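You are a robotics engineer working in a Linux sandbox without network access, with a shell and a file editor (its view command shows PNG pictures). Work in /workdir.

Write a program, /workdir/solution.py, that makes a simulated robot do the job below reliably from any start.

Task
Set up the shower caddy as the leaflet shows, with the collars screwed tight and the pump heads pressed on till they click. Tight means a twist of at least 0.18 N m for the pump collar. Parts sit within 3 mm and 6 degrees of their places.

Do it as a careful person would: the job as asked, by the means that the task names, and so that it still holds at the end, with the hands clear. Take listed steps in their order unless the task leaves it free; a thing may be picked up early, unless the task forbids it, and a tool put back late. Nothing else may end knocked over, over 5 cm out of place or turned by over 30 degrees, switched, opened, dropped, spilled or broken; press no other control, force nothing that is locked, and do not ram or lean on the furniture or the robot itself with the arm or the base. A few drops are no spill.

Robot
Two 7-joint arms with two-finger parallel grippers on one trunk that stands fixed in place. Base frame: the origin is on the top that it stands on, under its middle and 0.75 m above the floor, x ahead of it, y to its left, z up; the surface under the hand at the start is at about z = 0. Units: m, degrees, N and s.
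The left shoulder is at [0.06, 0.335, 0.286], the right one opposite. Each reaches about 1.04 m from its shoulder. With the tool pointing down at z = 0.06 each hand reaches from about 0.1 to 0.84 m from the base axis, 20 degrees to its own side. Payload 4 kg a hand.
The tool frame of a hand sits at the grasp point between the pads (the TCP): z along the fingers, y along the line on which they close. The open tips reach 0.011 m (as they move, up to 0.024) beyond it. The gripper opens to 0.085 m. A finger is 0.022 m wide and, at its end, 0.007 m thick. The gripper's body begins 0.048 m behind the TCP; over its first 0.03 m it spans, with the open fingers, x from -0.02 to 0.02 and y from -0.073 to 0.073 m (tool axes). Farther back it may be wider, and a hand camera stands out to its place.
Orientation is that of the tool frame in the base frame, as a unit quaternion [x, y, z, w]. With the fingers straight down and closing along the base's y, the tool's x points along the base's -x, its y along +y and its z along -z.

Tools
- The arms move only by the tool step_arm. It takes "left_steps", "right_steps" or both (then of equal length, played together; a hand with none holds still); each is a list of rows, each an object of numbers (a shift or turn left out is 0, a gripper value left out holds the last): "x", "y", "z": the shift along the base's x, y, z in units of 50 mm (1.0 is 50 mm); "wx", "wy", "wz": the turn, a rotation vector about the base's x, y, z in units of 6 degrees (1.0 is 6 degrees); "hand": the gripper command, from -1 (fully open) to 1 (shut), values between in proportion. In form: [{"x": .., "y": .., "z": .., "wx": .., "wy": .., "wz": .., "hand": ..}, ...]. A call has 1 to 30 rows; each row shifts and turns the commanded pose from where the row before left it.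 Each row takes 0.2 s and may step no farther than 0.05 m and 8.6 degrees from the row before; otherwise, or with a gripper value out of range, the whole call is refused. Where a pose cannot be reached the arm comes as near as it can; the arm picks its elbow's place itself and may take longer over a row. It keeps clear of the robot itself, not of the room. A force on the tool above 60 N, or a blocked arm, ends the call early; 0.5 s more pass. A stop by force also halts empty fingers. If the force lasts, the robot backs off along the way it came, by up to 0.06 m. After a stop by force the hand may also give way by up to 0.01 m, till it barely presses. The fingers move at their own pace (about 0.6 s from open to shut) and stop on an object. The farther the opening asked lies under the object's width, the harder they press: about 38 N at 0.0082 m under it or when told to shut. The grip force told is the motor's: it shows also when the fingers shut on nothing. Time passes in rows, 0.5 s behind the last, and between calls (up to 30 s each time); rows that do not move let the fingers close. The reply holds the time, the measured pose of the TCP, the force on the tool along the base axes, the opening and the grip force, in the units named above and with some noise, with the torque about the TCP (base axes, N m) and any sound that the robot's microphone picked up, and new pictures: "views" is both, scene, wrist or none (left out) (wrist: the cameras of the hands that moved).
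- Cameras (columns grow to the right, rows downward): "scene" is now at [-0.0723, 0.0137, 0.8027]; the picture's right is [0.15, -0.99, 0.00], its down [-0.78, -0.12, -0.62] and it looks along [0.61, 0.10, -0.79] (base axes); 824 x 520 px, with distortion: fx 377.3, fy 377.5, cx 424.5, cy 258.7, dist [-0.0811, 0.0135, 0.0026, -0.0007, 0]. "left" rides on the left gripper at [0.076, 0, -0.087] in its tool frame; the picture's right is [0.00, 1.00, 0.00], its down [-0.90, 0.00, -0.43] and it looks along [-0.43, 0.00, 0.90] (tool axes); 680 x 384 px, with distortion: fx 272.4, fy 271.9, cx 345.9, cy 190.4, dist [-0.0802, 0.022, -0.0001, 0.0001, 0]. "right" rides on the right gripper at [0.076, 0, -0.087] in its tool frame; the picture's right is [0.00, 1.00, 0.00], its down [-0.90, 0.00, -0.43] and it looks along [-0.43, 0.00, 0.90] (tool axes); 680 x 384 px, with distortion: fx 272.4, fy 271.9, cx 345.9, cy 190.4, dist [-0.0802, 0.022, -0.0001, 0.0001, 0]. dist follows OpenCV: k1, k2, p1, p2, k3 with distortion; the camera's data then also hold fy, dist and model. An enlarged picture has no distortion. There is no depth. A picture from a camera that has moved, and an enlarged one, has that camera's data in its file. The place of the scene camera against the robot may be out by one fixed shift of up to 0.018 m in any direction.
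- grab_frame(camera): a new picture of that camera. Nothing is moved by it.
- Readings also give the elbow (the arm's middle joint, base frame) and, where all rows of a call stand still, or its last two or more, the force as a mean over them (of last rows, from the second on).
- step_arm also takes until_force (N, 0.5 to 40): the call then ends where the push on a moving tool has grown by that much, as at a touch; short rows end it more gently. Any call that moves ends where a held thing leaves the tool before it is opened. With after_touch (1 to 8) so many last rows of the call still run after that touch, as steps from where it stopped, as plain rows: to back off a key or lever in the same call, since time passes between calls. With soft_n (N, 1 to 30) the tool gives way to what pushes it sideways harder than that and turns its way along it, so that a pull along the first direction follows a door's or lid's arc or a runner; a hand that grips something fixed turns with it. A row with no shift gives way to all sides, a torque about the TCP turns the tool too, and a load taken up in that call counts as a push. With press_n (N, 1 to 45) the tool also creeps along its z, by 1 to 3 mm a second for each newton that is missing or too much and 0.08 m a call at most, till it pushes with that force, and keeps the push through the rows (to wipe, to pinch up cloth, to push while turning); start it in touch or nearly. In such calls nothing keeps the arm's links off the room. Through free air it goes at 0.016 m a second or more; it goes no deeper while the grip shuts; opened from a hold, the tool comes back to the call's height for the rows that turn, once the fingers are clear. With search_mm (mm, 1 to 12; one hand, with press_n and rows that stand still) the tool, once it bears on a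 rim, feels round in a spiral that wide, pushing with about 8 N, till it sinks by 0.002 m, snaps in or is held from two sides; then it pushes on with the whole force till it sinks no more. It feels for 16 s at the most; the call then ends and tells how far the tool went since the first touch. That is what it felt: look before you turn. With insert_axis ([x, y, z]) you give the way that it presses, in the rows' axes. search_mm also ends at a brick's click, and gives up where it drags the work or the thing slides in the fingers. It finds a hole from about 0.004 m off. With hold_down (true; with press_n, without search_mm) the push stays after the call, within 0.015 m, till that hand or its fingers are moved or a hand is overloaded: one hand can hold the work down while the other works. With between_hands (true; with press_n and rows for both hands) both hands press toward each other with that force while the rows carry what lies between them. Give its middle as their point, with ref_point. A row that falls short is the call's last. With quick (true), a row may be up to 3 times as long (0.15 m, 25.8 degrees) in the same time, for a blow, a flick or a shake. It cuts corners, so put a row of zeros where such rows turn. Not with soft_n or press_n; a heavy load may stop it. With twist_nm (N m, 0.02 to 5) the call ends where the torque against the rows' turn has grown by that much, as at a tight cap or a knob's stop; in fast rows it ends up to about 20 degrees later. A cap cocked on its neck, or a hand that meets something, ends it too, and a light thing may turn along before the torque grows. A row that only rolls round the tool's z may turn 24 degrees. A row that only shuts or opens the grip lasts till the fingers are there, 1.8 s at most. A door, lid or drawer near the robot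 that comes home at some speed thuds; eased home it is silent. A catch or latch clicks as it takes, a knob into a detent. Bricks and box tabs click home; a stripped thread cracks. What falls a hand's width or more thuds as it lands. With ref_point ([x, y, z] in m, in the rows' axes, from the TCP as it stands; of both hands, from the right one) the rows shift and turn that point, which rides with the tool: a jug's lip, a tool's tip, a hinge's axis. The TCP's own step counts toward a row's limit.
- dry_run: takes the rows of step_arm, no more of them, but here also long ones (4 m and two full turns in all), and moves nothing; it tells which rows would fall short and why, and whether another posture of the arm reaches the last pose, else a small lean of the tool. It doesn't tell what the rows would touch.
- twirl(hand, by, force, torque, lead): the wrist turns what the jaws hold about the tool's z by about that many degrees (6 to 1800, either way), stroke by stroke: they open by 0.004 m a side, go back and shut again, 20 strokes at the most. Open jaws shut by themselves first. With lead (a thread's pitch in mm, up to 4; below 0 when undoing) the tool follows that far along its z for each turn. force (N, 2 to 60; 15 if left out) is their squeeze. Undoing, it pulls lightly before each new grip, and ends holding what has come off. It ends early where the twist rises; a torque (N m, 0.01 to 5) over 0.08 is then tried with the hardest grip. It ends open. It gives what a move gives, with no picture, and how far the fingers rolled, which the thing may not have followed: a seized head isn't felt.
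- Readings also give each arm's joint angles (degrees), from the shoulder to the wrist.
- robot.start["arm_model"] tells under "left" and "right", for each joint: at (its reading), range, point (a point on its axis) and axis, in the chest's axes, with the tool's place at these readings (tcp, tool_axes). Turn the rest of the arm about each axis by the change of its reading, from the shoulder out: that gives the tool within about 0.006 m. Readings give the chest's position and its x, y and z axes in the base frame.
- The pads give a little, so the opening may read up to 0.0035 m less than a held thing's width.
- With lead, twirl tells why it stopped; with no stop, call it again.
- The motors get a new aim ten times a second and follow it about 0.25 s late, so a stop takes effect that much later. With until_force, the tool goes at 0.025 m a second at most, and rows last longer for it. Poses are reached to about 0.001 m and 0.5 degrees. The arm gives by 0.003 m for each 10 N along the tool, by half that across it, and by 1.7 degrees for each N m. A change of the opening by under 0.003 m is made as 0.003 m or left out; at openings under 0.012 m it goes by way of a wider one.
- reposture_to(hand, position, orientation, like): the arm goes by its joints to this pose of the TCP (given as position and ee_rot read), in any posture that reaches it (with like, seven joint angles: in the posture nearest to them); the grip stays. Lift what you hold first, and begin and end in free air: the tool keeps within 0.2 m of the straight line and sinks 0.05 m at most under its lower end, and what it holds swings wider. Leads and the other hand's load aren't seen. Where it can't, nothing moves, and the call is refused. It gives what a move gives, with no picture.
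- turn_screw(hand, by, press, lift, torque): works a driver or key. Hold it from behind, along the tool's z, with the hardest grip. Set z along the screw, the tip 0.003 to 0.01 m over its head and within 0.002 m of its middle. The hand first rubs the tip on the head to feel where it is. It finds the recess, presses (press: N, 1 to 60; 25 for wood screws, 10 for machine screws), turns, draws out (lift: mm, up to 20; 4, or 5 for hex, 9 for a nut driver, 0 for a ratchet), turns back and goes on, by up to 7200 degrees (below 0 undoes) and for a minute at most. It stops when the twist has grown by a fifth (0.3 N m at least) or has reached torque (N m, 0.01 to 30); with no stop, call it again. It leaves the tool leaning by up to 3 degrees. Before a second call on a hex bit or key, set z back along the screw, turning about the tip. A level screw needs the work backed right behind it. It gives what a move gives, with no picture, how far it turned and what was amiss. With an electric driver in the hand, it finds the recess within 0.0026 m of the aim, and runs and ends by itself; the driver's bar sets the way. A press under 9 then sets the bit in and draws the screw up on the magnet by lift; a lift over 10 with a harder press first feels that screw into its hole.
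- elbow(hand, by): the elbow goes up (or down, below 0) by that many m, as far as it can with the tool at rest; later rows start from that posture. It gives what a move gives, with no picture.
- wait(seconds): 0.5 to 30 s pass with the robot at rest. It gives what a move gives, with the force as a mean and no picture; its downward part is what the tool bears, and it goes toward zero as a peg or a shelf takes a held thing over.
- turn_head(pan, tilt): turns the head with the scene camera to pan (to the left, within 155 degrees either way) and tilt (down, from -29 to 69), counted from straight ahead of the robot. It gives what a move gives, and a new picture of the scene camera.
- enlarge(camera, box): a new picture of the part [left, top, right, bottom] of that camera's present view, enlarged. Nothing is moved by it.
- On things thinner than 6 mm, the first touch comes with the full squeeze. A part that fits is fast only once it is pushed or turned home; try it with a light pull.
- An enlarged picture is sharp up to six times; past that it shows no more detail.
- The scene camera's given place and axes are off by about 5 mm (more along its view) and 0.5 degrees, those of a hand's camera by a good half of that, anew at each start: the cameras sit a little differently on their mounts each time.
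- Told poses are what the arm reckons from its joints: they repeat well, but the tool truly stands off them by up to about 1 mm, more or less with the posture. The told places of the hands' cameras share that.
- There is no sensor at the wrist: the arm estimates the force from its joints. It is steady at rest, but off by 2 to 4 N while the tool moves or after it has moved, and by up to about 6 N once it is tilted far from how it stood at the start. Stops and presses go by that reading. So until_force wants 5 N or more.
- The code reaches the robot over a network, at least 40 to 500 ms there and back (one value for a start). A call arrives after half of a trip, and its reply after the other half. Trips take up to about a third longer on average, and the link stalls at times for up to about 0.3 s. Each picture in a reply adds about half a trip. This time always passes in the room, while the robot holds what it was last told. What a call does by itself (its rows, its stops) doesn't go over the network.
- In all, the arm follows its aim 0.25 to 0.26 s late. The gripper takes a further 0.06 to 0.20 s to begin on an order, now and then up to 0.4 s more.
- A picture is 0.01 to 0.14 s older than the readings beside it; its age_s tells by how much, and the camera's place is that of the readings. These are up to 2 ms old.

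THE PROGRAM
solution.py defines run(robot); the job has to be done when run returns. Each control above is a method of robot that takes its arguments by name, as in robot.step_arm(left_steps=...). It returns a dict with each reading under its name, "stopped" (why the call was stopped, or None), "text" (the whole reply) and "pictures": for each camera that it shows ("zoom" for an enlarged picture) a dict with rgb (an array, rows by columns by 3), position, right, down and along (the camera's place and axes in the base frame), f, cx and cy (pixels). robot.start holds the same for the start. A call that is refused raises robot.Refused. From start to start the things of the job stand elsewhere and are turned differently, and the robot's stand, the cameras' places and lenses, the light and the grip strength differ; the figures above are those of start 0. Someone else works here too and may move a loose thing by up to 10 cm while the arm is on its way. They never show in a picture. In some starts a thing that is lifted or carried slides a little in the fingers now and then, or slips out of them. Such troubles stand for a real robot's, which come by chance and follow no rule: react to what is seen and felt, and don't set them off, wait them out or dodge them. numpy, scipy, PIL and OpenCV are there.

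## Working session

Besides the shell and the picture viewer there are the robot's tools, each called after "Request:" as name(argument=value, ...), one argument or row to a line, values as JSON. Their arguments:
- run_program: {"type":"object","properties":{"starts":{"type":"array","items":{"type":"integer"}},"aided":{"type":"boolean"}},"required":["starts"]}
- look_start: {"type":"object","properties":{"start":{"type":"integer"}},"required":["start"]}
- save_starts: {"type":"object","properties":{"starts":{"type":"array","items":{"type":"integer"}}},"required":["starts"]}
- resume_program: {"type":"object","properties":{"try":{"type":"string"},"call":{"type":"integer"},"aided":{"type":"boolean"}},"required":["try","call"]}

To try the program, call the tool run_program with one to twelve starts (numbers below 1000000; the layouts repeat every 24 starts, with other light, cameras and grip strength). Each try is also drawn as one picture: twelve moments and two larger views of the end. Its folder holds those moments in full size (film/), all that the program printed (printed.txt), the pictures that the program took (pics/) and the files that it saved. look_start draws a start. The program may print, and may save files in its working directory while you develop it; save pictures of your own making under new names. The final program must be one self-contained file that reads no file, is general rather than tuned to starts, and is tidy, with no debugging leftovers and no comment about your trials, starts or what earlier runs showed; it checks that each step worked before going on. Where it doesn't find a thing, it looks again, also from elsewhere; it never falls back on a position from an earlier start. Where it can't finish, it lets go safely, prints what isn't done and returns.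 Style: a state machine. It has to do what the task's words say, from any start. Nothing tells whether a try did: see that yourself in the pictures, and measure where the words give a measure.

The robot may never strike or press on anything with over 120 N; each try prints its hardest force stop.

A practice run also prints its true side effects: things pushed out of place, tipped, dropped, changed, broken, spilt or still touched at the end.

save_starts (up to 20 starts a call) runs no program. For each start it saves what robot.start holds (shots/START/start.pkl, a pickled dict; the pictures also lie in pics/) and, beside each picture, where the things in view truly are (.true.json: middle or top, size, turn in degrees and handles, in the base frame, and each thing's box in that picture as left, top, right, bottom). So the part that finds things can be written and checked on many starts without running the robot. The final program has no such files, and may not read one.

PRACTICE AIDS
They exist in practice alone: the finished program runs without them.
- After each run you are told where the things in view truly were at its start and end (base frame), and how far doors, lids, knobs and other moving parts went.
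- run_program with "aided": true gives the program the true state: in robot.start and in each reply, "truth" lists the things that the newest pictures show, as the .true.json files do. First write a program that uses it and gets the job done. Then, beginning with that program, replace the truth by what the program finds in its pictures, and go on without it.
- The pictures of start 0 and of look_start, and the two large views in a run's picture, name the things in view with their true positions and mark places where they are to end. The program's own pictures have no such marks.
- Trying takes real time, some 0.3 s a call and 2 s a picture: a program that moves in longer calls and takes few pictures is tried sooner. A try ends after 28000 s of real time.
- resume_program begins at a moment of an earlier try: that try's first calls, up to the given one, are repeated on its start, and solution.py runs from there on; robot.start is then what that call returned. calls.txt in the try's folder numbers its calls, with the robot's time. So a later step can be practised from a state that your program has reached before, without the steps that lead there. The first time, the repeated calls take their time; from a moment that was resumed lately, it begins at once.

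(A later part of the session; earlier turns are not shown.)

```bash
cd /workdir && cat src/d_search.py
```

```text
# ------------------------------------------------------------ finding things

BACKGROUND = frozenset(("table", "wood", "floor", "other"))
RANDOM = np.random.default_rng(0)
UPSET = 6  # the odds from which a part is believed to be the other way up
UPRIGHT = np.eye(3)[None]
ON_ANY_FACE = np.array([np.eye(3), turn(X, 90), turn(X, -90), turn(Y, 90), turn(Y, -90), turn(X, 180)])


@dataclass(eq=False)
class Thing:
    name: str
    shape: Shape
    rests: np.ndarray = None  # the few ways in which a fixture can stand; a part may lie anyhow
    pose: np.ndarray = None
    sure: bool = False
    last: np.ndarray = None  # its pose when it was lost

    def lose(self):
        self.last, self.pose, self.sure = self.pose, None, False

    @property
    def solids(self):
        return self.shape.solids.moved(self.pose)

    @property
    def middle(self):
        return apply(self.pose, self.shape.middle)


def solids_of(things):
    return sum((thing.solids for thing in things if thing.pose is not None), Solids())


def thinned(rows, count):
    return rows[RANDOM.permutation(len(rows))[:count]].astype(np.float32)


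class Surroundings:
    """The known things as they bear on the search for one more."""

    def __init__(self, shape, others):
        self.doubt = 0.1 if "wood" in shape.colours else 0.5  # how much another part's colour speaks against
        self.solids = solids_of(others)
        self.alike = solids_of(t for t in others if t.shape.colours & shape.colours).grown(2 * MM)
        self.boards = solids_of(t for t in others if "wood" in t.shape.colours)

    def heights(self, points):
        """Height of the table, or of the level thing, under each point."""
        level = self.solids.only(self.solids.poses[:, 2, 2] > 0.999)
        tops = level.poses[:, 2, 3:] + level.halves[:, 2:]
        over = (level.grown(Z).distances(points) < 0) & (tops < points[:, 2] + 0.01)
        return (over * tops).max(0, initial=0)

    def awkwardness(self, hulls):
        """How far each set of hull points floats in the air or sinks into table and boards."""
        points = hulls.reshape(-1, 3)
        gap, sunk = (np.minimum(solids.near(points, 0.01).distances(points).min(0, initial=1), points[:, 2])
                     .reshape(len(hulls), -1).min(1) for solids in (self.solids, self.boards))
        return np.clip(gap - 2 * MM, 0, 0.02) + np.maximum(-sunk - 1.5 * MM, 0)


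class Patch:
    """A square cut of one view round a place, holding what speaks for a shape at two levels of blur."""
    SIZE = 128

    def __init__(self, view, shape, around, middle, radius):
        along, distance = unit(middle - view.eye), norm(middle - view.eye)
        right = unit(np.cross(view.pose[:3, 1], along))
        pose = frame(view.eye, np.c_[right, np.cross(along, right), along])
        self.back, self.focal = inverse(pose), self.SIZE / 2 * distance / radius
        ticks = (np.arange(self.SIZE) + 0.5 - self.SIZE / 2) / self.focal
        rays = np.stack([*np.meshgrid(ticks, ticks), np.ones((self.SIZE,) * 2)], -1)
        points = apply(pose, rays * distance)
        pixels, depths = view.project(points)
        inside = view.contains(pixels) & (depths > 0.5 * distance)
        coarse = points[::2, ::2].reshape(-1, 3)

        def first_hit(solids):
            apart = norm(np.cross(solids.poses[:, :3, 3] - view.eye, along)) - norm(solids.halves)
            hits = solids.only(apart < 2 * radius).entries(view.eye, coarse).min(0, initial=9)
            return np.kron(hits.reshape(self.SIZE // 2, -1), np.ones((2, 2))) * distance

        def cut(image):
            width = 2 * int(view.focal[0] / self.focal / 2 + 0.3) + 1
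            return sample(cv2.blur(image, (width, width)) if width > 1 else image, pixels).astype(np.float32)

        depth = np.where(inside, first_hit(around.solids + view.robot) + 4 * MM, 0)
        depth[[0, -1]] = depth[:, [0, -1]] = 0
        colour = cut(view.chance(shape.colours))
        ground = cut(view.chance(BACKGROUND - shape.colours))
        region = colour - ground - around.doubt * (1 - colour - ground)
        explained = first_hit(around.alike) < 8 * distance
        region = np.minimum(region, np.where(explained, -0.1, 1))
        layers = np.dstack([np.log(cut(view.rgb) + 25), 0.4 * colour])
        layers = cv2.GaussianBlur(layers, (0, 0), 0.6)
        gx, gy = (cv2.Sobel(layers, -1, *order) / 8 for order in ((1, 0), (0, 1)))
        grain = np.dstack([(gx * gx - gy * gy).sum(2), (2 * gx * gy).sum(2)])
        grain *= (np.where(explained, 0.3, 1) / (norm(grain) + 0.06 ** 2)).astype(np.float32)[..., None]
        self.depth = depth.astype(np.float32).ravel()
        self.regions = [cv2.GaussianBlur(region, (0, 0), s).astype(np.float32).ravel() for s in (2.5, 0.8)]
        self.grains = [(cv2.GaussianBlur(grain, (0, 0), s) * gain).reshape(-1, 2).T.copy()
                       for s, gain in ((3, 1.5), (1, 1))]
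        self.share = (depth > distance - radius)[32:96, 32:96].mean()

    def look_up(self, x, y, z):
        """Index of each point's pixel and whether the point shows there."""
        scale = np.float32(self.focal) / np.maximum(z, 0.01)
        column, row = (np.clip(c * scale + self.SIZE / 2, 0, self.SIZE - 1).astype(np.int32) for c in (x, y))
        index = row * self.SIZE + column
        return index, z < self.depth[index]

    def tally(self, poses, skin, edges, level):
        """For each pose: colour evidence, area in view, edge evidence and edges in view."""
        local = (self.back @ poses).astype(np.float32)
        rows, origin = np.moveaxis(local[:, :3, :3], 1, 0), local[:, :3, 3].T[..., None]
        eye = inverse(local)[:, :3, 3].astype(np.float32)

        def lean(points, normals):
            return eye @ normals.T - (points * normals).sum(1)

        x, y, z = rows @ skin[:, :3].T + origin
        index, shows = self.look_up(x, y, z)
        area = np.maximum(lean(skin[:, :3], skin[:, 3:6]), 0) / np.sqrt(x * x + y * y + z * z) * skin[:, 6]
        area *= shows / np.maximum(area.sum(1, keepdims=True), skin[:, 6].sum() / 4)
        colour = (area * self.regions[level][index]).sum(1)
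        barrel = ~edges[:, 6:9].any(1)
        points = edges[:, :3] + 0.75 * edges[:, 12:13] * (edges[:, 6:9] + edges[:, 9:12])
        x, y, z = rows @ points.T + origin
        tx, ty = rows[:2] @ edges[:, 3:6].T
        length = np.sqrt(tx * tx + ty * ty) + 1e-6
        tx, ty, swell = tx / length, ty / length, edges[:, 12] * barrel
        index, shows = self.look_up(x - swell * ty, y + swell * tx, z - 2 * swell)
        seen = shows * length * (barrel | (lean(points, edges[:, 6:9]) > 0) | (lean(points, edges[:, 9:12]) > 0))
        even, odd = self.grains[level]
        edge = (seen * (even[index] * (ty * ty - tx * tx) - odd[index] * 2 * tx * ty)).sum(1)
        whole = 0.55 * len(edges)
        return np.array([colour, area.sum(1), edge / whole, seen.sum(1) / whole])


@dataclass
class Finding:
    pose: np.ndarray
    score: float
    colour: float  # from -1 to 1: how well the colour fits where the thing shows
    edge: float  # from 0 to 1: how well its edges show
    seen: float  # in how many whole views it shows
    support: float = 0.0  # from 0 to 1: how well the edges fit at full resolution

    @property
    def merit(self):
        return max(self.score, 0.2) * self.support


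def best_views(views, around, middle, radius, count=4):
    """The few views that show a place largest and least hidden, from different sides."""
    probes = middle + 0.5 * radius * np.vstack([np.eye(3), -np.eye(3)[:2]])
    worth = np.zeros(len(views))
    for i, view in enumerate(views):
        shown = view.contains(view.project(probes)[0])
        if shown.any():
            shown &= ~(around.solids + view.robot).hide(view.eye, probes + 0.7 * radius * unit(view.eye - middle))
            worth[i] = shown.mean() ** 2 * min(view.focal[0] * radius / norm(view.eye - middle), 50)
    sights, chosen = np.array([view.eye for view in views]) - middle, []
    while len(chosen) < count and worth.max() > 0:
        chosen.append(worth.argmax())
        worth *= np.minimum(0.1 + angle_between(sights, sights[chosen[-1]]) / 30, 1)
        worth[chosen] = 0
    return [views[i] for i in chosen]


class Search:
    """Hill climbing over many guesses of one thing's pose near a place."""
    ROUNDS = ((50, 10, 0.16, 0), (24, 16, 0.1, 0), (14, 24, 0.07, 0), (10, 32, 0.04, 1), (6, 40, 0.025, 1),
              (3, 50, 0.012, 1))  # guesses kept, tries for each, step size, level of sharpness

    def __init__(self, thing, views, around, middle, spread):
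        self.thing, self.shape, self.around = thing, thing.shape, around
        self.middle, self.spread = middle, spread
        self.views = best_views(views, around, middle, self.shape.radius)
        patches = (Patch(view, self.shape, around, middle, 1.15 * self.shape.radius + 1.5 * spread)
                   for view in self.views)
        self.patches = [patch for patch in patches if patch.share > 0.1]
        self.skin, self.edges = thinned(self.shape.skin, 150), thinned(self.shape.edges, 260)
        self.hull = self.shape.hull[ConvexHull(self.shape.hull).vertices]

    def tally(self, poses, level):
        return sum((patch.tally(poses, self.skin, self.edges, level) for patch in self.patches),
                   np.zeros((4, len(poses))))

    def scores(self, poses, level):
        colour, _, edge, _ = self.tally(poses, level)
        score = (self.shape.trust * colour + 1.5 * edge) / max(len(self.patches), 1) ** 0.5
        if self.thing.rests is None:
            score += 0.12 * poses[:, 2, 2] - self.around.awkwardness(apply(poses, self.hull)) / 0.02
        return score

    def guesses(self, count):
        if self.thing.rests is None:
            rests = ON_ANY_FACE[np.maximum(RANDOM.integers(-4, 6, count), 0)]
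            tilts = RANDOM.normal(size=(count, 3)) * RANDOM.choice([0, 0, 0.2, 0.2, 0.5], (count, 1))
            rests = rotation_of(tilts) @ rests
        else:
            rests = self.thing.rests[RANDOM.integers(len(self.thing.rests), size=count)]
        poses = frame(rotation=turn(Z, RANDOM.uniform(0, 360, count)) @ rests)
        middles = self.middle + RANDOM.normal(size=(count, 3)) * self.spread / 2
        poses[:, :3, 3] = middles - spin(poses, self.shape.middle)
        floor = 0
        if self.thing.rests is None:
            floor = self.around.heights(middles) * RANDOM.choice([0, 1, 1], count)
            aloft = self.middle[2] - self.shape.radius > 0.012 or len(self.around.solids.near(self.middle[None], 0.02))
            lowest = apply(poses, self.hull)[..., 2].min(1)
            floor = np.where(aloft & (RANDOM.random(count) < 0.3), np.maximum(lowest, 0), floor)
            poses[:, 2, 3] += floor - lowest
        else:
            poses[:, 2, 3] -= apply(poses, self.hull)[..., 2].min(1) - self.hull[:, 2].min()
        return poses

    def varied(self, poses, tries, size):
        steps = RANDOM.normal(size=(len(poses), tries, 6)) * size * RANDOM.uniform(0.3, 1.3, (len(poses), tries, 1))
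        steps[:, 0] = 0
        steps[..., :3] *= 0.7 * self.shape.radius
        if self.thing.rests is None:
            steps[:, ::2, 2:5] = 0
        else:
            steps[..., 2:5] = 0
        centre = frame(self.shape.middle)
        return nudged((poses @ centre)[:, None], steps) @ inverse(centre)

    def best(self, known=()):
        poses = np.concatenate([self.guesses(1500), np.reshape(known, (-1, 4, 4))])
        scores = self.scores(poses, 0)
        scores[1500:] = np.inf
        body = frame(self.shape.solids.poses[0, :3, 3])
        flips = body @ frame(rotation=turn(np.eye(3), np.full(3, 180))) @ inverse(body)
        for keep, tries, size, level in self.ROUNDS:
            poses = poses[np.argsort(-scores)[:keep]]
            if keep == 10:
                poses = np.concatenate([poses, poses[0] @ flips[0 if self.thing.rests is None else 2:]])
            tried = self.varied(poses, tries, size)
            scores = self.scores(tried.reshape(-1, 4, 4), level).reshape(-1, tries)
            poses, scores = tried[np.arange(len(tried)), scores.argmax(1)], scores.max(1)
        return self.judge(poses[scores.argmax()])

    def judge(self, pose):
        colour, area, edge, edges = self.tally(pose[None], 1)[:, 0]
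        return Finding(pose, self.scores(pose[None], 1)[0], colour / (area + 0.05), edge / (edges + 0.05), area)

    def laid_flat(self, pose):
        """The pose set down on its nearest face, if it is close to that."""
        up = np.round(pose[2, :3])
        if angle_between(up, pose[2, :3]) > 9:
            return None
        body = frame(self.shape.middle)
        flat = nudged(pose @ body, np.r_[0, 0, 0, np.cross(pose[:3, :3] @ up, Z)]) @ inverse(body)
        hull = apply(flat, self.hull)
        drop = hull[:, 2].min() - self.around.heights(hull.mean(0)[None])[0]
        flat = shifted(flat, -drop * Z)
        return flat if abs(drop) < 5 * MM and self.around.awkwardness(apply(flat, self.hull)[None]) == 0 else None

    def fitted(self, pose, level):
        """Fit the edges at full resolution and judge the outcome; level keeps height and tilt."""
        size, solids = max(self.shape.radius / 0.06, 1), self.around.solids
        doubt = (4 * size, 4 * size, 0.002, 0.001, 0.001, 6) if level else (4 * size, 4 * size, 3 * size, 6, 6, 8)
        reaches = size * np.array([4, 2.5, 1.5, 1.2])
        finding = self.judge(refine(self.shape, pose, self.views, solids, doubt, reaches, axes=np.eye(3)))
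        finding.support, _ = edge_support(self.shape, finding.pose, self.views, solids, 0.6 * size)
        return finding

    def polished(self, pose):
        if self.thing.rests is not None:
            return self.fitted(pose, pose[2, 2] > 0.99)
        finding = self.fitted(pose, False)
        if upset_odds(self.shape, finding.pose, self.views, self.around.solids) > UPSET * finding.pose[2, 2]:
            finding = self.fitted(finding.pose @ self.shape.upset, False)
        flat = self.laid_flat(finding.pose)
        flat = flat is not None and self.fitted(flat, True)
        return flat if flat and flat.support > 0.8 * finding.support else finding


class Table:
    """The outline of the table top, from a picture that shows it whole."""

    def __init__(self, view):
        mask = cv2.morphologyEx((view.chance(["table"]) > 0.6).astype(np.uint8), cv2.MORPH_OPEN, np.ones((7, 7)))
        patches = cv2.findContours(mask, cv2.RETR_EXTERNAL, cv2.CHAIN_APPROX_SIMPLE)[0]
        largest = max(map(cv2.contourArea, patches))
        rays = view.rays(np.vstack([p[:, 0] for p in patches if cv2.contourArea(p) > 0.03 * largest]).astype(float))
        rays = rays[rays[:, 2] < -0.2]
        self.sides = ConvexHull((view.eye - rays * view.eye[2] / rays[:, 2:])[:, :2]).equations

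    def inset(self, points):
        """How far each point lies inside the outline."""
        return -(points[..., :2] @ self.sides[:, :2].T + self.sides[:, 2]).max(-1)


def likely_places(thing, views, around, table, count, rejected):
    """Places where the views agree on the thing's colour and no known thing explains it."""
    shape = thing.shape
    size = np.sqrt(shape.skin[:, 6].sum() / 4) * MM
    step = np.clip(size / 4, 0.006, 0.02)
    heights = [shape.middle[2]] if thing.rests is not None else np.arange(0.012, 0.03 + shape.radius, 0.018)
    grid = np.stack(np.meshgrid(np.arange(0.05, 1.1, step), np.arange(-0.85, 0.75, step), heights), -1).reshape(-1, 3)
    grid = grid[table.inset(grid) > (-0.04 if thing.rests is None else 0.03)]
    if thing.rests is None:
        tops = np.concatenate([around.heights(some + Z) for some in np.array_split(grid, len(grid) // 4000 + 1)])
        grid = np.vstack([grid, (grid + tops[:, None] * Z)[tops > 0.015]])
    for place in rejected:
        grid = grid[norm(grid - place) > 0.025]
    evidence, inside = np.zeros((2, len(views), len(grid)), np.float32)
    for i, view in enumerate(views):
        pixels, depths = view.project(grid)
        inside[i] = shown = view.contains(pixels)
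        if shown.any():
            width = int(np.clip(0.6 * size * view.focal[0] / np.median(depths[shown]), 2, 150))
            x, y = pixels[shown].astype(int).T
            evidence[i, shown] = cv2.blur(view.chance(shape.colours), (width, width))[y, x]
    keep = ((evidence - 0.25) * inside).max(0) > 0
    keep &= evidence.sum(0) > 0.12 * inside.sum(0)
    grid, evidence, inside = grid[keep], evidence[:, keep], inside[:, keep] > 0
    votes = np.zeros(len(grid))
    for view, seen, shown in zip(views, evidence, inside):
        for some in np.array_split(np.flatnonzero(shown), shown.sum() // 1000 + 1):
            some = some[np.isinf(around.alike.entries(view.eye, grid[some]).min(0, initial=np.inf))]
            some = some[~(around.solids + view.robot).hide(view.eye, grid[some])]
            votes[some] += seen[some] - 0.2
    places = []
    while len(places) < count and votes.max(initial=0) > 0.1:
        places.append(grid[votes.argmax()])
        votes[norm(grid - places[-1]) < np.clip(0.8 * shape.radius, 0.025, 0.09)] = 0
    return places


def find(thing, views, others, table, count, rejected=()):
    """The best finding of the thing anywhere in the views but at the rejected places, or None."""
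    around = Surroundings(thing.shape, others)
    spread = max(0.25 * thing.shape.radius, 0.008)
    searches = (Search(thing, views, around, place, spread)
                for place in likely_places(thing, views, around, table, count, rejected))
    rough = sorted(((search.best(), search) for search in searches), key=lambda pair: -pair[0].score)
    findings = [search.polished(finding.pose) for finding, search in rough[:3]
                if finding.score >= rough[0][0].score * 0.6]
    if thing.last is not None:
        findings.append(Search(thing, views, around, apply(thing.last, thing.shape.middle), spread).polished(thing.last))
    return max((finding for finding in findings
                if all(norm(apply(finding.pose, thing.shape.middle) - place) > 0.015 for place in rejected)),
               key=lambda finding: finding.merit, default=None)
```

```bash
cd /workdir && cat src/f_planning.py
```

```text
# ------------------------------------------------------------------ planning

LEANS = (0, 7, 13, 17, 21, 25, 33, 42, 51, 60, 70, 80, 90, 100, 110, 120, 130, 140, 152, 166, 180)
TIGHTEST = 0.6  # the least share of the room that each part of the hand should have
SHUT = 0.003  # the opening at which the fingertips serve as one


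def yawed(count):
    return frame(rotation=turn(Z, np.arange(count) * 360 / count))


def backed(tools, by):
    return shifted(tools, -np.asarray(by)[..., None] * tools[..., :3, 2])


def raised(tools, by):
    return shifted(tools, np.asarray(by)[..., None] * Z)


@dataclass
class Grip:
    """One way to hold a part."""
    tool: np.ndarray  # in the part's frame
    width: float
    cost: float
    depth: float = 0.0  # how far the fingers reach past the part's nearest point


def grips(point, width, yaws, reach, spots, cost=0.0, axes=np.eye(3)):
    """Grips about a point (mm), leaning up to reach degrees; spots: (across, from the tip, cost) on the pad."""
    leans = sorted({wrapped(sign * lean) for lean in LEANS for sign in (-1, 1) if lean <= reach})
    return [Grip(frame(np.array(point) * MM, axes @ turn(Z, yaw) @ DOWN @ turn(Y, lean))
                 @ at(across, 0, inset - tip_reach(width * MM) / MM), width * MM, cost + extra + min(abs(lean), 90) / 60)
            for yaw, lean, (across, inset, extra) in itertools.product(yaws, leans, spots)]


@dataclass
class Kind:
    """How one kind of part is handled."""
    name: str
    shape: Shape
    symmetries: np.ndarray
    grips: list  # those with which it may be put in its place
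    pickups: list  # further ones, to take it as it lies and hand it over
    lift: float = 0.035  # straight up, to get it out of any holder
    wobble: float = 0.7  # degrees by which it may rock between the pads
    play: float = 4 * MM  # how far to the side it may seem to be in its seat; wide where the seat confines it

    def __post_init__(self):
        self.grips, self.pickups = self.fitting(self.grips), self.fitting(self.pickups)

    def fitting(self, candidates):
        """The grips in which only the pads touch the part."""
        body, kept = self.shape.hollow or self.shape.solids, []
        for grip in candidates:
            points, needs = hand_points(round(grip.width + MM, 3))
            near = points[:, 2] > -0.11
            if (body.distances(apply(grip.tool, points[near])).min(0) > 0.6 * needs[near] - 0.7 * MM).all():
                kept.append(self.measured(grip))
        return kept

    def measured(self, grip):
        cloud = apply(inverse(grip.tool), self.shape.cloud)
        grip.depth = tip_reach(grip.width) - cloud[np.abs(cloud[:, 0]) < 0.016, 2].min(initial=tip_reach(grip.width))
        return grip

    def sits(self, pose, seat):
        """Whether a part at this pose is in that seat, with room left for the error of the measurement."""
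        axes = [2] if len(self.symmetries) > 4 else [0, 2]
        angles = angle_between((seat @ self.symmetries)[:, :3, axes].swapaxes(1, 2), pose[:3, axes].T)
        shift = apply(pose, self.shape.middle) - apply(seat, self.shape.middle)
        return norm(shift[:2]) < self.play and abs(shift[2]) < 2.6 * MM and angles.max(1).min() < 4.5


def corners(inset, cost, across=5.5):
    return [(-across, inset, cost), (across, inset, cost)]


def make_kinds():
    """The kinds of parts by name; bottles and plates have one for each colour."""
    low = [(0, 7, 0), (0, 4.5, 0.4), (0, 2.5, 0.9)] + corners(4, 0.7)
    thin = [(0, 4, 0), (0, 2.5, 0.6)] + corners(3, 0.5) + corners(1, 1.2)
    deep = [(0, 14, 0), (0, 4, 0.8), (0, -8, 2)]
    on_end = turn(X, 90)  # makes the fingers close along the part's z

    def either_way_up(shape):
        return np.concatenate([yawed(2), yawed(2) @ shape.upset])

    def along(make, places):
        return [grip for place in places for grip in make(place)]

    kinds = [
        Kind("tube", tube_shape(), yawed(24),
             grips((0, 0, 12), 14, [0], 140, [(0, 8, 0), (0, 5, 0.3)] + corners(5, 0.6)),
             grips((0, 0, -19), 16.3, [0], 140, [(0, 5, 0)] + corners(3, 0.4)), lift=0.115),
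        Kind("collar", collar_shape(), yawed(24),
             grips((0, 0, 9.5), 33.6, [0], 180, low + corners(1, 1.5)),
             grips((0, 0, 9.2), 18.5, [0, 180], 0, [(0, 10, 0), (0, 0, 0.3), (0, -6, 0.6)], 1.5, on_end)),
        Kind("head", head_shape(), yawed(1),
             grips((0, 0, 17), 23.5, [0, 180], 100, [(0, 12, 0), (0, 7, 0.4), (0, 4, 1)])
             + grips((0, 0, 17), 23.5, [-25, 25, 155, 205], 42, [(0, 12, 0)], 0.5),
             grips((0, 0, 5), 19, [0, 180], 180, [(0, 4, 0)] + corners(3, 0.3))
             + grips((0, 0, 9.7), 19.4, [0, 180], 180, [(0, 6, 0), (0, 1, 0.4)], 0.5, on_end)
             + along(lambda roll: grips((19, 0, 15.8), 6, [0, 180], 51, corners(3, 0) + corners(1.5, 0.4), 1,
                                        turn(X, roll)), range(0, 360, 15)), wobble=6),
        Kind("dish", dish_shape(), yawed(2),
             along(lambda y: grips((0, y, 17), 58, [90], 60, low, abs(y) / 25), (-25, -12, 0, 12, 25))
             + grips((0, 40.5, 16), 4, [0, 180], 51, low, 2.5),
             along(lambda y: grips((0, y, 6), 58, [90], 180, low[:2], 0.5), (-28, 0, 28))
             + grips((27, 0, 16), 4, [90, -90], 51, low[:2], 2)),
        Kind("grid", grid_shape(), yawed(2),
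             along(lambda y: grips((0, y, 12.5), 57.7, [90], 60, thin, abs(y) / 25), (-25, -12, 0, 12, 25)),
             along(lambda y: grips((0, y, 10.5), 57.7, [90], 180, thin, 0.5), (-30, 0, 30))),
        Kind("soap", soap_shape(), either_way_up(soap_shape()),
             grips((0, 0, 11), 44, [90], 100, low) + grips((0, 0, 11), 70, [0], 100, low, 0.8),
             along(lambda y: grips((0, y, 11), 44, [90], 180, low[:1]), (-22, 22))
             + along(lambda y: grips((0, y, 11), 22, [0], 180, low[:1], 0.5, on_end), (-20, 0, 20)), play=2.2 * MM),
        Kind("brush", brush_shape(), either_way_up(brush_shape()),
             grips((0, 0, 74), 32, [0], 140, [(0, 10, 0), (0, 5, 0.4), (0, 0, 1)])
             + grips((0, 0, 45), 32, [0], 140, [(0, 4, 1)]),
             grips((0, 0, 62), 21, [90], 180, [(0, 4, 0)], 2)),
    ]
    for colour in ORDER:
        kinds.append(Kind(
            colour + " bottle", bottle_shape(colour), yawed(4),
            along(lambda z: grips((0, 0, z), 50, [0], 140, deep, abs(z - 76) / 45), (84, 76, 62, 45, 20))
            + grips((0, 0, 105), 25.2, [0, 22, 45, 68], 100, [(0, 7, 0)] + corners(6, 0), 2), []))
        kinds.append(Kind(
            colour + " plate", plate_shape(colour), yawed(2),
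            along(lambda z: grips((0, 0, z), 50, [90], 140, [(0, 7, 0), (0, 3.5, 0.6), (0, 1, 2)] + corners(6, 0.4)
                                  + corners(4, 1, 7.5), abs(z - 25) / 7), (18, 25, 31)),
            grips((0, 0, 30), 3.7, [0], 60, [(0, 3, 0)], 0.5) + grips((0, 0, 8), 50, [90], 180, [(0, 4, 0), (0, 1, 1)])
            + grips((0, 0, 17), 34, [0, 180], 25, [(0, 1, 1)] + corners(0, 1.2), 0, on_end)))
    return {kind.name: kind for kind in kinds}


class Space:
    """Clearance checks of one arm against fixed solids and the table."""

    def __init__(self, arm, solids):
        self.arm, self.kinematics, self.solids = arm, arm.kinematics, solids

    def __add__(self, solids):
        return Space(self.arm, self.solids + solids)

    def gaps(self, tools, points):
        """Distances from anything of points that ride with the tool, poses by points."""
        flat = apply(tools, points).reshape(-1, 3)
        gaps = flat[:, 2].copy()
        extents = np.einsum("nij,nj->ni", np.abs(self.solids.poses[:, :3, :3]), self.solids.halves) + 0.03
        lows, highs = self.solids.poses[:, :3, 3] - extents, self.solids.poses[:, :3, 3] + extents
        near = ((lows < flat.max(0)) & (highs > flat.min(0))).all(1)
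        for group in (near & (highs[:, 2] < 0.09), near & (highs[:, 2] >= 0.09)):
            if group.any():
                close = ((flat > lows[group].min(0)) & (flat < highs[group].max(0))).all(1)
                gaps[close] = np.minimum(gaps[close], self.solids.only(group).distances(flat[close]).min(0))
        return gaps.reshape(len(tools), -1)

    def arm_gaps(self, tools, elbows=None):
        points = self.kinematics.link_points(tools, self.kinematics.elbows(tools) if elbows is None else elbows)
        flat = points.reshape(-1, 3)
        gaps = np.minimum(self.solids.distances(flat).min(0, initial=1), flat[:, 2])
        return gaps.reshape(len(tools), -1).min(1) - 0.055

    def room(self, tools, opening):
        """The least room over the poses, as a share of what is needed; the first is tried alone, to fail fast."""
        points, needs = hand_points(round(opening, 3))
        room = (self.gaps(tools[:1], points) / needs).min()
        if room > TIGHTEST:
            room = min(room, (self.gaps(tools, points) / needs).min(), self.arm_gaps(tools[[0, -1]]).min() / 0.015)
        return room


def posture_cost(kinematics, tools):
    """Zero for easy poses, rising toward the joints' limits; inf beyond them."""
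    joints, margin = kinematics.solve(tools)
    cost = np.exp(-np.maximum(margin, 0) / 8) + np.abs(joints[..., 6]) / 400 + 0.4 * np.exp(-(joints[..., 5] / 15) ** 2)
    return np.where(margin > 0, cost + np.maximum(angle_between(tools[..., :3, 2], -Z) - 20, 0) / 50, np.inf)


def crowding(room):
    return 2.5 * np.exp(1.8 * (TIGHTEST - room)) if room > TIGHTEST else np.inf


@dataclass(order=True)
class Station:
    """Where an arm takes or leaves a part."""
    cost: float
    arm: Arm = field(compare=False)
    grip: Grip = field(compare=False)
    tool: np.ndarray = field(compare=False)
    opening: float = field(compare=False)  # to come or go with
    back: float = field(compare=False)  # the straight way along the fingers without the part
    rise: float = field(compare=False)  # the straight way up or down with it

    @property
    def clear(self):
        return backed(self.tool, self.back)

    @property
    def above(self):
        return raised(self.tool, self.rise)


@dataclass(order=True)
class Plan:
    """One arm's move of a part; after a hand-over, then is the other arm's."""
    cost: float
    part: Thing = field(compare=False)
    grasp: np.ndarray = field(compare=False)  # the tool in the part's frame
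    take: Station = field(compare=False)
    leave: Station = field(compare=False)
    then: "Plan" = field(compare=False, default=None)

    @property
    def arm(self):
        return self.take.arm

    @property
    def goal(self):
        return self.leave.tool @ inverse(self.grasp)


class Stations:
    """All the tool poses for some grips on a part at some poses, checked for room when they are asked for."""

    def __init__(self, space, choices, poses, rise, margin):
        self.space, self.choices, self.rise = space, choices, rise
        self.tools = poses @ np.array([grip.tool for grip in choices])[:, None]
        self.backs = np.array([grip.depth + margin for grip in choices])
        self.bounds = sum(posture_cost(space.kinematics, tools) for tools in
                          (self.tools, backed(self.tools, self.backs[:, None]), raised(self.tools, rise))) / 3
        self.bounds += np.array([[grip.cost / 2] for grip in choices])
        self.best = functools.lru_cache(maxsize=None)(self.cheapest)

    def checked(self, index, variant):
        """The station for one grip and pose with the best opening, or None if there is no room."""
        space, grip, tool, back = self.space, self.choices[index], self.tools[index, variant], self.backs[index]
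        shut = space.room(raised(tool, np.linspace(0, self.rise, 4)), grip.width)
        best, least = None, np.inf
        for extra, cost in ((0.016, 0), (0.009, 0.4), (0.005, 1.3)) if shut > TIGHTEST else ():
            opening = round(min(grip.width + extra, OPEN), 3)
            room = min(shut, space.room(backed(tool, back * np.linspace(0, 1, 5) ** 1.5), opening))
            if cost + crowding(room) < least:
                best, least = opening, cost + crowding(room)
            if room > 0.9 * min(shut, 2):
                break
        if best is None:
            return None
        eye = (backed(tool, back / 2) @ space.arm.mount)[:3, 3]
        hidden = space.solids.hide(eye, dome(apply(tool, tip_reach(grip.width) * Z) + 0.005 * Z, 0.018)).mean()
        return Station(self.bounds[index, variant] + least + 1.5 * hidden, space.arm, grip, tool, best, back, self.rise)

    def cheapest(self, index):
        best = None
        for variant in np.argsort(self.bounds[index]):
            if self.bounds[index, variant] >= (best.cost - 0.25 if best else np.inf):
                break
            best = min(filter(None, (best, self.checked(index, variant))), default=None)
        return best

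    def each_grip(self):
        return sorted(filter(None, map(self.best, range(len(self.choices)))))

    def each_pose(self):
        return sorted(filter(None, (self.checked(*where) for where in np.argwhere(np.isfinite(self.bounds)))))


def transfers(part, takes, leaves, whim=0.0, extra=0.0):
    """Plans for one arm to move a part between two sets of stations, cheapest first; whim varies the order."""
    count = len(leaves.choices)
    extras = extra + whim * RANDOM.exponential(size=count)
    bounds = extras + takes.bounds[:count].min(1) + leaves.bounds.min(1)
    ready = []
    for index in np.argsort(bounds)[:np.isfinite(bounds).sum()]:
        while ready and ready[0].cost < bounds[index] + 0.4:
            yield heapq.heappop(ready)
        take = takes.best(index)
        leave = take and leaves.best(index)
        if leave:
            cost = extras[index] + take.cost + leave.cost
            heapq.heappush(ready, Plan(cost, part, inverse(part.pose) @ take.tool, take, leave))
    yield from sorted(ready)


def in_air(arm, grip, tool):
    """A station with nothing under the part, as for a hand-over."""
    return Station(0, arm, grip, tool, round(min(grip.width + 0.012, OPEN), 3), grip.depth + 0.025, 0)


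def mutual_room(first, second):
    """The room that each of two hands on one part has, coming or going past the other, less 2 mm for errors."""
    rooms = []
    for one, other in ((first, second), (second, first)):
        solids = hand_shape(round(other.grip.width, 3)).solids.moved(other.tool)
        for opening, by in ((one.grip.width, 0), (one.opening, 0), (one.opening, 0.015), (one.opening, one.back)):
            points, needs = hand_points(round(opening, 3))
            rooms.append(((solids.distances(apply(backed(one.tool, by), points)).min(0) - 2 * MM) / needs).min())
            if rooms[-1] < TIGHTEST:
                return 0
    return min(rooms)


def hand_overs(part, kind, takes, leaves, spaces, whim=0.0):
    """Plans in which one arm takes the part and the other puts it in its place."""
    symmetries = kind.symmetries[::max(len(kind.symmetries) // 8, 1)]
    grasps = np.reshape([symmetries @ leave.grip.tool for leave in leaves], (-1, 4, 4))
    leaves = [leave for leave in leaves for _ in symmetries]
    probes = np.array([apply(grasp, hand_probes(leave.grip.width)) for grasp, leave in zip(grasps, leaves)])
    pairs = []
    for take in takes if leaves else ():
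        grasp = inverse(part.pose) @ take.tool
        solids = hand_shape(round(take.grip.width, 3)).solids.moved(grasp)
        gaps = solids.distances(probes.reshape(-1, 3)).min(0).reshape(len(probes), -1).min(1)
        pairs += [(take.cost + leaves[i].cost + 3 * np.exp(-gaps[i] / 0.008) + whim * RANDOM.exponential(),
                   take, in_air(take.arm, take.grip, grasp), in_air(leaves[i].arm, leaves[i].grip, grasps[i]), leaves[i])
                  for i in np.argsort(-gaps)[:min((gaps > 0.005).sum(), 12)] if leaves[i].arm is not take.arm]
    for cost, take, give, receive, leave in sorted(pairs, key=lambda pair: pair[0])[:600]:
        if mutual_room(give, receive) > TIGHTEST:
            place = meeting_place(give, receive, spaces)
            if place is not None:
                then = Plan(cost, part, receive.tool, replace(receive, tool=place @ receive.tool), leave)
                yield Plan(cost, part, give.tool, take, replace(give, tool=place @ give.tool), then)


def meeting_place(give, receive, spaces):
    """A pose of the part in the air at which both arms hold it with ease, or None."""
    places = frame(RANDOM.uniform((0.3, -0.2, 0.18), (0.65, 0.2, 0.34), (2000, 3)),
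                   Rotation.random(2000, RANDOM).as_matrix())
    cost = 2 * places[:, 2, 3] + sum(posture_cost(hand.arm.kinematics, places @ tool) / 2
                                     for hand in (give, receive) for tool in (hand.tool, hand.clear))
    for place in places[np.argsort(cost)[:min(np.isfinite(cost).sum(), 25)]]:
        if all(spaces[one.arm].room(place @ np.array([one.tool, one.clear]), one.opening) > 2
               and Space(one.arm, other.arm.solids_at(place @ other.tool)).arm_gaps((place @ one.tool)[None]) > 0.04
               for one, other in ((give, receive), (receive, give))):
            return place
    return None


def resting_places(part, spot, table, around):
    """Poses in which a part could be put down on free table near a spot, the steadiest ways up first."""
    shape = part.shape
    grid = np.array(list(itertools.product(spaced(0.2, 0.8, 0.04), spaced(-0.6, 0.6, 0.04), [0.01])))
    grid = grid[(table.inset(grid) > 0.1) & (around.distances(grid).min(0) > shape.radius + 0.03)]
    rests = frame(rotation=ON_ANY_FACE) @ frame(-shape.middle)
    heights = -apply(rests, shape.hull)[..., 2].min(1)
    for i, place in itertools.product(np.argsort(heights), grid[np.argsort(norm(grid - spot))[:12:3]]):
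        yield frame(np.r_[place[:2], heights[i]]) @ yawed(12) @ rests[i]


def dense(start, end, extra_turns=0):
    """Close poses along a straight move."""
    length, angle = sweep(start, end, extra_turns, np.ones(1))[1]
    return sweep(start, end, extra_turns, np.linspace(0, 1, int(length / 0.014 + angle / 6) + 2))[0]


@dataclass
class Route:
    poses: np.ndarray  # one for each row
    joints: np.ndarray  # at its end


def plan_route(space, start, joints, goal, opening, load=np.zeros((0, 3)), tries=40):
    """A clear way between two poses, as low and direct as can be found; else None."""
    points, needs = hand_points(round(opening, 3), coarse=True)
    points, needs = np.vstack([points, load]), np.r_[needs, np.full(len(load), 2 * MM)]
    ends = np.array([start, goal])
    spare = np.minimum(np.minimum((space.gaps(ends, points) - needs).min(1), space.arm_gaps(ends)), 0.015)

    def leg(first, joints, last):
        change = difference(first, last)
        if norm(change) < 1e-4:
            return Route(np.zeros((0, 4, 4)), joints)
        plumb = norm(np.delete(change, 2)) < 1e-4
        for extra_turns in (0, -np.sign(joints[6]) * space.kinematics.side):
            tools = dense(first, last, extra_turns)
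            away = np.array([norm(apply(tools, points[::40]) - apply(end, points[::40])).mean(1) for end in ends])
            wanted = np.minimum((spare[:, None] - 2 * MM + 0.15 * away).min(0), 0 if plumb and not extra_turns else 0.015)
            if len(tools) > 80 or any(((space.gaps(tools[i:i + 8], points) - needs).min(1) < wanted[i:i + 8]).any()
                                      for i in range(0, len(tools), 8)):
                return None
            tracked = space.kinematics.track(joints, tools)
            if tracked:
                clear = (space.arm_gaps(tools, tracked[1]) > wanted).all()
                return Route(paced(first, last, extra_turns), tracked[0]) if clear else None
        return None

    def up_to(pose, height):
        return raised(pose, max(height - pose[2, 3], 0))

    def wander(pose):
        """A random pose higher up, perhaps farther back, to the side, leaning less or turned."""
        back, aside, upright, turned = RANDOM.random(4) < (0.4, 0.5, 0.5, 0.3)
        shift = aside * RANDOM.normal(size=3) * (0.07, 0.07, 0) - back * RANDOM.uniform(0, 0.1) * pose[:3, 2]
        swing = np.radians(angle_between(pose[:3, 2], -Z)) * unit(np.cross(pose[:3, 2], -Z))
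        pose = nudged(pose, np.r_[shift, upright * RANDOM.uniform(0.2, 1.2) * swing]) @ at(yaw=turned * RANDOM.normal() * 70)
        return up_to(pose, min(pose[2, 3] + RANDOM.uniform(0, 0.22), 0.45))

    def joins(first, last):
        joints, margins = space.kinematics.solve(np.array([first, last]))
        return margins[1] > 0 and leg(first, joints[0], last)

    def detours():
        yield []
        for height in np.arange(min(start[2, 3], goal[2, 3]) + 0.02, 0.46, 0.03):
            yield [up_to(start, height), up_to(goal, height)]
        trees = [[start]], [[goal]]  # the clear chains of poses that lead away from each end
        for side in [0, 1] * tries:
            chain, far = (tree[RANDOM.integers(len(tree))] for tree in (trees[side], trees[1 - side]))
            via = wander(chain[-1])
            if len(chain) < 4 and joins(chain[-1], via):
                trees[side].append(chain + [via])
                if joins(far[-1], via):
                    yield (chain[1:] + [via] + far[:0:-1])[::1 - 2 * side]

    for vias in detours():
        stops, legs = [start, *vias, goal], [Route(np.zeros((0, 4, 4)), joints)]
        for first, last in zip(stops, stops[1:]):
            legs.append(leg(first, legs[-1].joints, last))
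            if legs[-1] is None:
                break
        else:
            return Route(np.concatenate([route.poses for route in legs]), legs[-1].joints)
    return None


def rehearse(plan, spaces, giver=Solids()):
    """Whether the arms get through the whole plan from where they are."""
    arm, take, leave, shape = plan.arm, plan.take, plan.leave, plan.part.shape
    space, joints = spaces[arm], arm.joints
    if not arm.load:
        crowded = space + giver + shape.solids.moved(take.tool @ inverse(plan.grasp))
        way = plan_route(crowded, arm.tool, joints, take.clear, take.opening)
        lifted = way and arm.kinematics.track(
            way.joints, np.concatenate([dense(take.clear, take.tool), dense(take.tool, take.above)]))
        if not lifted:
            return False
        joints = lifted[0]
    way = plan_route(space, take.above, joints, leave.above, take.grip.width, apply(inverse(plan.grasp), shape.cloud))
    done = way and arm.kinematics.track(
        way.joints, np.concatenate([dense(leave.above, leave.tool), dense(leave.tool, leave.clear)]))
    return bool(done) and (not plan.then or rehearse(plan.then, spaces, arm.solids_at(leave.tool)))


def drags(part, kind, spaces, table):
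    """Ways to slide a part that can't be taken to where it can, under the fingertips: arm, first and last pose."""
    cloud, middle = apply(part.pose, part.shape.cloud), part.middle
    close = cloud[norm((cloud - middle)[:, :2]) < 0.016]
    tip = np.r_[middle[:2], close[:, 2].max()]
    angles = np.array(list(itertools.product(range(0, 360, 20), (-50, -35, -20, 0, 20, 35, 50))), float)
    tools = backed(frame(tip, turn(Z, angles[:, 0]) @ DOWN @ turn(Y, angles[:, 1])), tip_reach(SHUT))
    tools = raised(tools, 0.011 * np.abs(np.sin(np.radians(angles[:, 1]))))
    shifts = np.concatenate([length * yawed(16)[:, :3, 0] for length in (0.025, 0.045, 0.08)])
    order = norm((middle + shifts)[:, :2] - (0.45, 0)) + 0.8 * norm(shifts) + RANDOM.uniform(0, 0.01, len(shifts))
    for shift, space in itertools.product(shifts[np.argsort(order)], spaces.values()):
        gaps = space.gaps(frame(np.linspace(0, 1, 6)[:, None] * shift), cloud[cloud[:, 2] > cloud[:, 2].min() + 5 * MM])
        if gaps.min() < min(gaps[0].min() - MM, 3 * MM) or table.inset(middle + shift) < part.shape.radius:
            continue
        takes = Stations(space, kind.grips + kind.pickups, shifted(part.pose, shift) @ kind.symmetries, kind.lift, 0.018)
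        if not any(takes.best(index) for index in np.argsort(takes.bounds.min(1))[:60]):
            continue
        cost = sum(posture_cost(space.kinematics, raised(ends, by))
                   for ends in (tools, shifted(tools, shift)) for by in (0, 0.025))
        for tool in tools[np.argsort(cost)[:min(np.isfinite(cost).sum(), 12)]]:
            if space.room(np.array([tool, shifted(tool, shift / 2), shifted(tool, shift)]), SHUT) > 1:
                yield space.arm, tool, shifted(tool, shift)


def viewpoints(arm, space, hiders, middle, probes, distance, slants, taken=(), variety=0.0):
    """Tool poses for a look at some points, best first, with their costs. taken: camera poses of earlier looks."""
    angles = np.array(list(itertools.product(range(0, 360, 20), slants, range(0, 360, 60))), float)
    rotations = turn(Z, angles[:, 0]) @ turn(Y, 180 - angles[:, 1]) @ turn(Z, angles[:, 2])
    cameras = frame(middle - distance * rotations[..., 2], rotations @ turn(X, -8))
    tools = cameras @ inverse(arm.mount)
    cost = posture_cost(arm.kinematics, tools) + norm(tools[:, :3, 3] - arm.tool[:3, 3])
    cost += np.abs(arm.kinematics.solve(tools)[0][:, 6] - arm.joints[6]) / 200
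    cost += 30 * np.maximum(0.2 - np.minimum(tools[:, 0, 3], arm.kinematics.wrist(tools)[:, 0]), 0)
    for pose in taken:
        cost += 4 * np.exp(-(angle_between(middle - cameras[:, :3, 3], middle - pose[:3, 3]) / 25) ** 2)
        cost += variety * np.exp(-(angle_between(cameras[:, :3, 0], pose[:3, 0]) / 70) ** 2)
    cost += np.repeat([8 * hiders.hide(eye, probes).mean() for eye in cameras[::6, :3, 3]], 6)
    points, needs = hand_points(arm.opening, coarse=True)
    for i in np.argsort(cost)[:np.isfinite(cost).sum()]:
        if min((space.gaps(tools[i, None], points) - needs).min(), space.arm_gaps(tools[i, None])[0]) > 0.012:
            yield cost[i], arm, tools[i]
```

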